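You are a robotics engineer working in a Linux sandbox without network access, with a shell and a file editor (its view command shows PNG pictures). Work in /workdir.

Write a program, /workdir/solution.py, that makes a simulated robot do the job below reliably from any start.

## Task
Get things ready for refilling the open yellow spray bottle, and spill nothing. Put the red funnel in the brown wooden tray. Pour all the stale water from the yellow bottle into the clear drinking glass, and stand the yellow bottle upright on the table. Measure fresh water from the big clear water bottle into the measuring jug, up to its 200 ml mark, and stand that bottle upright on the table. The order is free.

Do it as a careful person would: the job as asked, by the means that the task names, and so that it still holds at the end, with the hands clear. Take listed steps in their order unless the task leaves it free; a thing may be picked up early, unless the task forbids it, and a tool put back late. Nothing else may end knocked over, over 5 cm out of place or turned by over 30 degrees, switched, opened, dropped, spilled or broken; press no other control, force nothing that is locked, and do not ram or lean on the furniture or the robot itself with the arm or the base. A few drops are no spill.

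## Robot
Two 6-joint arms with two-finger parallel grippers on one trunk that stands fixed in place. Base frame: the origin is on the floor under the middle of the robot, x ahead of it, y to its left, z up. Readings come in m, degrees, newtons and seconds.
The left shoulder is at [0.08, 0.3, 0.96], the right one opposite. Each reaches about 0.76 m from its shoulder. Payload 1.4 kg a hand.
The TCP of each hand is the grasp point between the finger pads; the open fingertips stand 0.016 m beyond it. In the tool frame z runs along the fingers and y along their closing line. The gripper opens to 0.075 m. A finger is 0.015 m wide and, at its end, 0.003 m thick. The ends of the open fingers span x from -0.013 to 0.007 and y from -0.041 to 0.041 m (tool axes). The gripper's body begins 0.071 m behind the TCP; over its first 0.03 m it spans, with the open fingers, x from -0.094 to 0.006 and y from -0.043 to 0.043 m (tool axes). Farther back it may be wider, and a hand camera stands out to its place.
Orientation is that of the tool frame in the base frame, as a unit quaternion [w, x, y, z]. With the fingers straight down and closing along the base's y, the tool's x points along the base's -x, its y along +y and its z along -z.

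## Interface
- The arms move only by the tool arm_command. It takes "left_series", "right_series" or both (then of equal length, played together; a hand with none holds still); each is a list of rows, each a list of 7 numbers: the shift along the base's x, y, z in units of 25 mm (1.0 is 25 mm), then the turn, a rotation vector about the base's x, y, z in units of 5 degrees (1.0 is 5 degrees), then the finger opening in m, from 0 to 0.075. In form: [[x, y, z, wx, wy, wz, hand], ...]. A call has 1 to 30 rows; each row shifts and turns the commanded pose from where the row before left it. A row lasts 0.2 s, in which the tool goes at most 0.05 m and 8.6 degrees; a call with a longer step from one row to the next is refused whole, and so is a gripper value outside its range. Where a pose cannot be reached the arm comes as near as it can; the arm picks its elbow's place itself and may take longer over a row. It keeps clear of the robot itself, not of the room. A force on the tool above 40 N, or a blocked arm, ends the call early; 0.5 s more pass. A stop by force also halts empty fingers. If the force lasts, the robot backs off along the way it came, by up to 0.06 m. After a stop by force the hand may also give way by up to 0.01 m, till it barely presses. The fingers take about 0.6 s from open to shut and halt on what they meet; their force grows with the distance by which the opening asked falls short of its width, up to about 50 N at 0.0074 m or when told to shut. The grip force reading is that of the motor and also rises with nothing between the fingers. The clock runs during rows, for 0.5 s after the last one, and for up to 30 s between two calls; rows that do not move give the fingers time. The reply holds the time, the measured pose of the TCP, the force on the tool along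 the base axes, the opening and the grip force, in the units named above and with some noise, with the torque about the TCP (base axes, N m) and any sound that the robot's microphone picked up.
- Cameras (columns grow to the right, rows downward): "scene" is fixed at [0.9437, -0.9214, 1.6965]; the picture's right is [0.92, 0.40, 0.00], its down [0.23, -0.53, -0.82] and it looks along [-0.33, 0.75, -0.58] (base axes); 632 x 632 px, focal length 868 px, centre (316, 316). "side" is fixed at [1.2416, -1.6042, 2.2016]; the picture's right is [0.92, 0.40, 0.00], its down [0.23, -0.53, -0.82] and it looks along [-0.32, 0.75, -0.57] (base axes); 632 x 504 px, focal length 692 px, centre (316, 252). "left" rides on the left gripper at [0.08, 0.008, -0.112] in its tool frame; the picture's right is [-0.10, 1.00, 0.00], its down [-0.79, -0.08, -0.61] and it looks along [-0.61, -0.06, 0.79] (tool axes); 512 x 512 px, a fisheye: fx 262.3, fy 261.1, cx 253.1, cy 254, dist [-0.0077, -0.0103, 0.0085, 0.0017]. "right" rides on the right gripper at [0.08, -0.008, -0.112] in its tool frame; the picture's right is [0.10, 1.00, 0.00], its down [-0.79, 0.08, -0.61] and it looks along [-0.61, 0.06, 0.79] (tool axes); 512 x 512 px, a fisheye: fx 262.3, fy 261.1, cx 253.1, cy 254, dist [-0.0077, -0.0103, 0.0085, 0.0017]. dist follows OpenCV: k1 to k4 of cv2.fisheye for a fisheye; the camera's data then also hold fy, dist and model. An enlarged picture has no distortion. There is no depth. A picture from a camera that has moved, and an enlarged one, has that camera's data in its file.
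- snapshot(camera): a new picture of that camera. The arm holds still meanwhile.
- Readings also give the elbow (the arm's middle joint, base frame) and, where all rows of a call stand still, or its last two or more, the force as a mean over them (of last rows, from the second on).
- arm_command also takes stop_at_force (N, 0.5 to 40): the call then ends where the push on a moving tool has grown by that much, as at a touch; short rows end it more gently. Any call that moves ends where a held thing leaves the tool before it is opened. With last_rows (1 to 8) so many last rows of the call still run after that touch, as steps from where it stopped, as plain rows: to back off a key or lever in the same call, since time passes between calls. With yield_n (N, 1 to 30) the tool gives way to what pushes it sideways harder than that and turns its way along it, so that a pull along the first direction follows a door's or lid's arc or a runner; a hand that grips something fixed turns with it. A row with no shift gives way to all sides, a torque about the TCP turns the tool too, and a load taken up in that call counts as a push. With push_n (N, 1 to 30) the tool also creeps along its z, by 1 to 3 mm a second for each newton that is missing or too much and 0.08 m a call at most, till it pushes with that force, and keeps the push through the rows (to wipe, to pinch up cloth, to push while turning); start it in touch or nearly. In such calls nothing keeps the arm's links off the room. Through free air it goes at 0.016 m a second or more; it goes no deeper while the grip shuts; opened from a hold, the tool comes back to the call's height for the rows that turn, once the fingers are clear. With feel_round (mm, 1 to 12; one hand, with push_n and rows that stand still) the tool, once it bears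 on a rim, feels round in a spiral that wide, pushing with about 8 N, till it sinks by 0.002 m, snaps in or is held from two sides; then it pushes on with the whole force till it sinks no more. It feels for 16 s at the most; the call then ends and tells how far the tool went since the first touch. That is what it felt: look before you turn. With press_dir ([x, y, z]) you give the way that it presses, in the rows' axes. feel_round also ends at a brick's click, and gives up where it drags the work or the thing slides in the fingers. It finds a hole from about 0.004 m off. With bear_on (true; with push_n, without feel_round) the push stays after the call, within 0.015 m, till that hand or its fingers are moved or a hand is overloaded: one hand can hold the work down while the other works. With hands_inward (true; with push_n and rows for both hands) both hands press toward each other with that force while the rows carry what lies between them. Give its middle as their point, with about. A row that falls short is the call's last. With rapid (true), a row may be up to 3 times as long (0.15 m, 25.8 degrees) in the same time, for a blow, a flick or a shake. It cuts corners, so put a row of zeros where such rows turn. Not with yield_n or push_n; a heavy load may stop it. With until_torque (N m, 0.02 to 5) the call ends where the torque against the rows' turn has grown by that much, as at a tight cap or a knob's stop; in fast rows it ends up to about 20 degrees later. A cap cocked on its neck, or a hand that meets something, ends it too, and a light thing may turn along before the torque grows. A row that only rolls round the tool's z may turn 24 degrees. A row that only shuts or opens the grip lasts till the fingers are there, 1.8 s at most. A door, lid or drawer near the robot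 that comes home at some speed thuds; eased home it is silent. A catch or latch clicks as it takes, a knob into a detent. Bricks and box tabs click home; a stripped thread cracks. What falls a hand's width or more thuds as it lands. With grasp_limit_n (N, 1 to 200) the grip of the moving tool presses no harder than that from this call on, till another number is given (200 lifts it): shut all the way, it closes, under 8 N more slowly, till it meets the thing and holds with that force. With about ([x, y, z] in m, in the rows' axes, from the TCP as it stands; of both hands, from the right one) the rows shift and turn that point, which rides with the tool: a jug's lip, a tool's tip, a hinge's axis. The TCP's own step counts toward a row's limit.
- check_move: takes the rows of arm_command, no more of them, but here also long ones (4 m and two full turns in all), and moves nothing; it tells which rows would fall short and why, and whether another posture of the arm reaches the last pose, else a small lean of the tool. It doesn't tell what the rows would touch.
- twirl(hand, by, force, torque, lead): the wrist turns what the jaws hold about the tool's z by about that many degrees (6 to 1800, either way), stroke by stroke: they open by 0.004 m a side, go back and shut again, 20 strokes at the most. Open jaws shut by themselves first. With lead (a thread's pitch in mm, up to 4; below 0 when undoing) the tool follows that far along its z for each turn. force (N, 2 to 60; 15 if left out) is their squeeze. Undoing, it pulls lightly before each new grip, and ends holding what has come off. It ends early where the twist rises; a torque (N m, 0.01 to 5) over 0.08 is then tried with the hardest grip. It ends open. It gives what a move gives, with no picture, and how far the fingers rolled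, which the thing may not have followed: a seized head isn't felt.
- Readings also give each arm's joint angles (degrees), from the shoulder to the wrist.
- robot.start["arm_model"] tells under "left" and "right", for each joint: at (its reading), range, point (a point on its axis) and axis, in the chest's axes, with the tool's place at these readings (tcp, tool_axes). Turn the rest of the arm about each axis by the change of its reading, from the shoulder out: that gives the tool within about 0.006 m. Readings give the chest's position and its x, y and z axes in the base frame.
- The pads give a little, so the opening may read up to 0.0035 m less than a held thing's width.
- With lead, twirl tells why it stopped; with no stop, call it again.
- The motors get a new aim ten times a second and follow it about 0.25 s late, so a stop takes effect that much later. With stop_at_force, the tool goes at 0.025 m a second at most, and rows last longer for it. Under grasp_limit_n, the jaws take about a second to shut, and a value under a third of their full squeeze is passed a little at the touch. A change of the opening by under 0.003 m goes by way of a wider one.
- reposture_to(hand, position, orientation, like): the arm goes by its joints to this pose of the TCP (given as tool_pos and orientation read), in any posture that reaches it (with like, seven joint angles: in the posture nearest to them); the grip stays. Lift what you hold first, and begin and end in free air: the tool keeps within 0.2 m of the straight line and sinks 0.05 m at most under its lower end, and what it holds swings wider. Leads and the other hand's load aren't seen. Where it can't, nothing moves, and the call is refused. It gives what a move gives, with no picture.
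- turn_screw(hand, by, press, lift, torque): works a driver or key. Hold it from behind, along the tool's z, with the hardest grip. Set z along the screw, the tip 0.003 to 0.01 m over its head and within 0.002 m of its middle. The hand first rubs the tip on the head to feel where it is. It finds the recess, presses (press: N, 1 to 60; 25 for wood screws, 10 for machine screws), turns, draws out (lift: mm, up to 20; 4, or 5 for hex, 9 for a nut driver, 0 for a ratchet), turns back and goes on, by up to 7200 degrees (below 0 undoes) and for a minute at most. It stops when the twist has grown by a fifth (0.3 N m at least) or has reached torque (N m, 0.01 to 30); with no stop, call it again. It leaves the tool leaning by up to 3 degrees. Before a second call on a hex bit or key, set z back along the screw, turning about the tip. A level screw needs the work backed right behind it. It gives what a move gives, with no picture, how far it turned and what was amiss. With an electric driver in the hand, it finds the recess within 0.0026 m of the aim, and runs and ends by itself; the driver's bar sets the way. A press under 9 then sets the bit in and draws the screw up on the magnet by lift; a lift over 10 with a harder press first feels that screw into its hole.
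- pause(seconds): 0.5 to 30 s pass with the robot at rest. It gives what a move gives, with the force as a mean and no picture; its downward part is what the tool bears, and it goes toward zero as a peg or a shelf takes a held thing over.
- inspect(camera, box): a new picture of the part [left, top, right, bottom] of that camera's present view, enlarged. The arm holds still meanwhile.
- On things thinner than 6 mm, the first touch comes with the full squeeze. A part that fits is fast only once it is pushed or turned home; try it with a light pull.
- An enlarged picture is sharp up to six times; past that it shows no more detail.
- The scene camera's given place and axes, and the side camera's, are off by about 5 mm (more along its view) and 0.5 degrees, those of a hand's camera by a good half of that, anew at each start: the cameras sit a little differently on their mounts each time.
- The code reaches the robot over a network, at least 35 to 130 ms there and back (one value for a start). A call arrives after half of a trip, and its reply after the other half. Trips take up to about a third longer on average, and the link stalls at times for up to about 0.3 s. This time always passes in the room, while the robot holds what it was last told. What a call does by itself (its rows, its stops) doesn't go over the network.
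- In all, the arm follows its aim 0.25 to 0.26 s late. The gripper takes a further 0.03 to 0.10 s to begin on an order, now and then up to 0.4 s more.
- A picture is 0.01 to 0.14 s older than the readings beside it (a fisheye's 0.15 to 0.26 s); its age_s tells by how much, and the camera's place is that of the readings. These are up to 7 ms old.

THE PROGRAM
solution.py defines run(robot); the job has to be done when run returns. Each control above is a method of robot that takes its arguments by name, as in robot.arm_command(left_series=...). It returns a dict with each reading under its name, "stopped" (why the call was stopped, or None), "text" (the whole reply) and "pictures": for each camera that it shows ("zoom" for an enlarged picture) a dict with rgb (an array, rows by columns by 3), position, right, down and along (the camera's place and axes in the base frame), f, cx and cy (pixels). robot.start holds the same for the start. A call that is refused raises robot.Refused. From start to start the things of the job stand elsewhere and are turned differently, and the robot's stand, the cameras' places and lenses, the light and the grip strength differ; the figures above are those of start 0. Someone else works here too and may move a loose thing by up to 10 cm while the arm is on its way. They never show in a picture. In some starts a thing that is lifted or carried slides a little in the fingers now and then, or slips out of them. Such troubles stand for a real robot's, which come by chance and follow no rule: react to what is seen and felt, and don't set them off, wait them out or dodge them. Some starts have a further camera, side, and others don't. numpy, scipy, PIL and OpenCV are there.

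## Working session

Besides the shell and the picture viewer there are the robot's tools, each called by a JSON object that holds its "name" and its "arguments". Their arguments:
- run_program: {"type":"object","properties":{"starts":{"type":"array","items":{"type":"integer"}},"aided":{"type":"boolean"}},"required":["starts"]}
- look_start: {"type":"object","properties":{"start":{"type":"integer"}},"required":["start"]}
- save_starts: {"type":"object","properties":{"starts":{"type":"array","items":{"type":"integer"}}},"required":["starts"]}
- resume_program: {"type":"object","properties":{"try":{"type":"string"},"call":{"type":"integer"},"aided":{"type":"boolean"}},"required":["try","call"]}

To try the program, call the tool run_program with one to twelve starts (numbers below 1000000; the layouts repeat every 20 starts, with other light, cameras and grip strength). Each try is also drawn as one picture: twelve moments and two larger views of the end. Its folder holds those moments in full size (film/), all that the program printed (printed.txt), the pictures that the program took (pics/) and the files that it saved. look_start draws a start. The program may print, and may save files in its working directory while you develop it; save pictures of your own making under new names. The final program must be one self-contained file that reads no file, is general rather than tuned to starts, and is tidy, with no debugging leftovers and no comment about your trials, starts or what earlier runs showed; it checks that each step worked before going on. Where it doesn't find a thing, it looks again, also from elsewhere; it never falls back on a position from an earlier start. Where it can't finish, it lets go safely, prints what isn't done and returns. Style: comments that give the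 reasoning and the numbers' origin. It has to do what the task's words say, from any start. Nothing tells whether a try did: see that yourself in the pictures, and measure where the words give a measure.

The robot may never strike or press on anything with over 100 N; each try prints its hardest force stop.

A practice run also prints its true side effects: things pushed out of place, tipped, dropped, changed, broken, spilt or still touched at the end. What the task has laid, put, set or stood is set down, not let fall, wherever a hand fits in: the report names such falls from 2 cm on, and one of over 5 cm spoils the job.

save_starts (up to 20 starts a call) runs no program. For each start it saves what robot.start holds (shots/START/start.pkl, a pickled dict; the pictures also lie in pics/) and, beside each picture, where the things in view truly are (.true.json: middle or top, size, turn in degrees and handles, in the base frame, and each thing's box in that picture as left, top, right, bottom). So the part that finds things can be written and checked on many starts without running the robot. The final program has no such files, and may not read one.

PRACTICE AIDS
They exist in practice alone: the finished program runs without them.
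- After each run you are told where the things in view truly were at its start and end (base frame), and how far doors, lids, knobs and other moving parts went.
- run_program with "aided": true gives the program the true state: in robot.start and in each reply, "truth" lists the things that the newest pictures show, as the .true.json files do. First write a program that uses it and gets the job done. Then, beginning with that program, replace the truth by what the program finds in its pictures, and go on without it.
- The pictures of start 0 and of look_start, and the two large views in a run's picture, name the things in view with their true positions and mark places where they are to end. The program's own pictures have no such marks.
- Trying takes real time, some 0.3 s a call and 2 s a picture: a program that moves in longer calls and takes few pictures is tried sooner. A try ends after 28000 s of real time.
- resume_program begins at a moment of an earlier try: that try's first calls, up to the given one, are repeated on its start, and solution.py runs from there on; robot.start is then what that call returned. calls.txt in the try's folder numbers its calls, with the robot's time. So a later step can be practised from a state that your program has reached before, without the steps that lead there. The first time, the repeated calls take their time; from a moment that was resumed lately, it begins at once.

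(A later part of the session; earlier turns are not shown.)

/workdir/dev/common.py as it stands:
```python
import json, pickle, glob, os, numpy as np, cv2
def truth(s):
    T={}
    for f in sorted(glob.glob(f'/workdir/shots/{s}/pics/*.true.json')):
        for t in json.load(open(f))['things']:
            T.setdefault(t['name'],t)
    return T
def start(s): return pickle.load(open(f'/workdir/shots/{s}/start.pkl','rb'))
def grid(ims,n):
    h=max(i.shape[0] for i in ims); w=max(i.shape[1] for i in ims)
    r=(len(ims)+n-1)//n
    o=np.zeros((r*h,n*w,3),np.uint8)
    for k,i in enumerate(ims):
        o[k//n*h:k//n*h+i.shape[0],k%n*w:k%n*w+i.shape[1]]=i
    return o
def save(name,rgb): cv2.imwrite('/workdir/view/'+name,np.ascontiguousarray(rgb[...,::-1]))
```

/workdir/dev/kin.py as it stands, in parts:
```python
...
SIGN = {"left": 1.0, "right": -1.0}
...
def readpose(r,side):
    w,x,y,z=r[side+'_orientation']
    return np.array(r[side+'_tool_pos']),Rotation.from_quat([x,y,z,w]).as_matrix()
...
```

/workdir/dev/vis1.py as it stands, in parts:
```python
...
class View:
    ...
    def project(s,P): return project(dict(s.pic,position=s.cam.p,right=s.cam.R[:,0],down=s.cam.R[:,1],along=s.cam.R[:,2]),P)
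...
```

View /workdir/view/a.png

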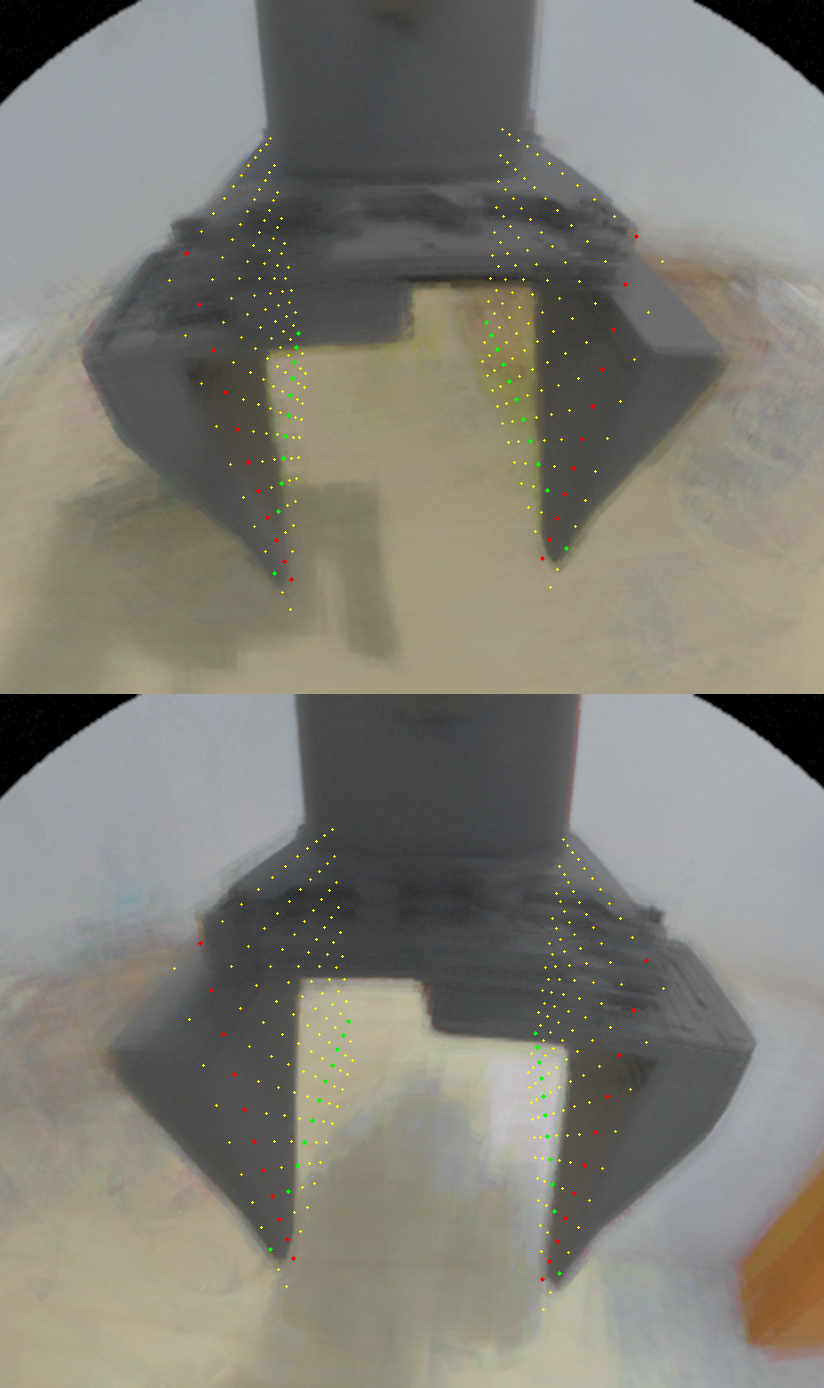

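```bash
cd /workdir/dev; cat > f2.py <<'E'
from common import *; from kin import *
from scipy.optimize import least_squares
np.set_printoptions(precision=1,suppress=True,linewidth=200)
cams={}
for h in SIGN:
    Ps=[];Rs=[]
    for s in range(20):
        S=start(s); c=S['pictures'][h]; p,R=readpose(S,h); Ps.append((np.array(c['position'])-p)@R); Rs.append(np.array([c['right'],c['down'],c['along']])@R)
    print(h,np.mean(Ps,0)*1000,np.std(Ps,0)*1000,np.round(np.mean(Rs,0),4).tolist(),np.std(Rs,0).max())
    M=np.mean(Rs,0); cams[h]=dict(c,position=np.mean(Ps,0),right=M[0],down=M[1],along=M[2])
def pix(h,x,y):
    y=y-(694 if h=='right' else 0); return (np.array([923-x,1023-y])-.5)/2
def onplane(h,u,ax,val):
    f=lambda v:np.insert(v,ax,val)
    r=least_squares(lambda v:project(cams[h],f(v))-u,[0,-.02] if ax==1 else [0,0]); return f(r.x)*1000
for h,g,pts in (('left',-1,[(535,285),(538,380),(541,480),(543,545),(556,563),(645,352),(605,290)]),('left',1,[(266,352),(277,460),(287,560),(284,586),(188,362)]),
                ('right',1,[(299,982),(297,1100),(295,1230),(285,1260)]),('right',-1,[(567,1047),(557,1170),(547,1268),(556,1286),(655,1058)])):
    print(h,g,[onplane(h,pix(h,*p),1,g*.0375) for p in pts])
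for h,pts in (('left',[(727,358),(82,356),(120,438),(268,352),(411,340),(413,286)]),('right',[(108,1053),(755,1043),(712,1135),(567,1047),(430,1030),(420,980)])):
    for z in (-.05,-.056,-.062): print(h,z,[onplane(h,pix(h,*p),2,z) for p in pts])
E
python f2.py; python - <<'E'
import pickle,sys
sys.path.insert(0,'/workdir/dev')
from common import *
import glob
print(sorted(glob.glob('/workdir/runs/002_start1/pics/*.png')))
E
```

```text
left [  80.3    7.9 -110.5] [0.6 0.6 0.2] [[-0.0976, 0.9952, -0.0002], [-0.7872, -0.0774, -0.6119], [-0.609, -0.0595, 0.7909]] 0.00113731682350243
right [  80.1   -7.8 -112.2] [0.5 0.4 0.4] [[0.0972, 0.9953, -0.0006], [-0.787, 0.0765, -0.6122], [-0.6092, 0.0599, 0.7907]] 0.00139768629829645
left -1 [array([-47.2, -37.5, -44.7]), array([-32.4, -37.5, -21.9]), array([-14.3, -37.5,   0.6]), array([ -1. , -37.5,  14.6]), array([  9.4, -37.5,   8.3]), array([ 13.7, -37.5, -64.3]), array([ -6.1, -37.5, -65.5])]
left 1 [array([-41.3,  37.5, -31.1]), array([-24. ,  37.5,  -5.4]), array([-3.6, 37.5, 15.4]), array([ 6.5, 37.5, 13.2]), array([ 12.1,  37.5, -66.1])]
right 1 [array([-47.8,  37.5, -45.3]), array([-30.1,  37.5, -16.1]), array([-5.9, 37.5, 14.6]), array([ 5.9, 37.5, 13.2])]
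right -1 [array([-41.6, -37.5, -32.5]), array([-19.1, -37.5,  -6. ]), array([  0.9, -37.5,  13.8]), array([ 12.2, -37.5,   4.4]), array([ 15.6, -37.5, -70.1])]
left -0.05 [array([ -6.2, -75. , -50. ]), array([-24.2,  81.2, -50. ]), array([  9.8,  57.7, -50. ]), array([-12.3,  30. , -50. ]), array([-12.2,  -0. , -50. ]), array([-37.2,  -2.8, -50. ])]
left -0.056 [array([  2.4, -66.8, -56. ]), array([-13.9,  73.9, -56. ]), array([ 16.8,  52.8, -56. ]), array([ -3.1,  27.8, -56. ]), array([ -3. ,   0.8, -56. ]), array([-25.5,  -1.7, -56. ])]
left -0.062 [array([ 10.9, -58.6, -62. ]), array([ -3.5,  66.7, -62. ]), array([ 23.8,  47.8, -62. ]), array([  6.1,  25.6, -62. ]), array([  6.2,   1.6, -62. ]), array([-13.9,  -0.7, -62. ])]
right -0.05 [array([ -8.6,  76.5, -50. ]), array([-31.6, -86.4, -50. ]), array([  8.5, -58.4, -50. ]), array([-14.8, -31. , -50. ]), array([-16.9,  -1.2, -50. ]), array([-40.8,   3.1, -50. ])]
right -0.056 [array([ -0. ,  68.4, -56. ]), array([-20.8, -78.8, -56. ]), array([ 15.4, -53.6, -56. ]), array([ -5.7, -28.7, -56. ]), array([ -7.5,  -1.9, -56. ]), array([-29.2,   2.1, -56. ])]
right -0.062 [array([  8.5,  60.3, -62. ]), array([-10. , -71.3, -62. ]), array([ 22.3, -48.7, -62. ]), array([  3.5, -26.5, -62. ]), array([  1.8,  -2.5, -62. ]), array([-17.5,   1. , -62. ])]
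['/workdir/runs/002_start1/pics/000_left.png', '/workdir/runs/002_start1/pics/000_right.png', '/workdir/runs/002_start1/pics/000_scene.png', '/workdir/runs/002_start1/pics/000_side.png', '/workdir/runs/002_start1/pics/002_zoom.png', '/workdir/runs/002_start1/pics/003_zoom.png', '/workdir/runs/002_start1/pics/004_zoom.png', '/workdir/runs/002_start1/pics/005_zoom.png', '/workdir/runs/002_start1/pics/006_zoom.png', '/workdir/runs/002_start1/pics/007_zoom.png', '/workdir/runs/002_start1/pics/008_zoom.png', '/workdir/runs/002_start1/pics/009_zoom.png', '/workdir/runs/002_start1/pics/010_zoom.png', '/workdir/runs/002_start1/pics/011_zoom.png', '/workdir/runs/002_start1/pics/012_zoom.png', '/workdir/runs/002_start1/pics/013_zoom.png']
```

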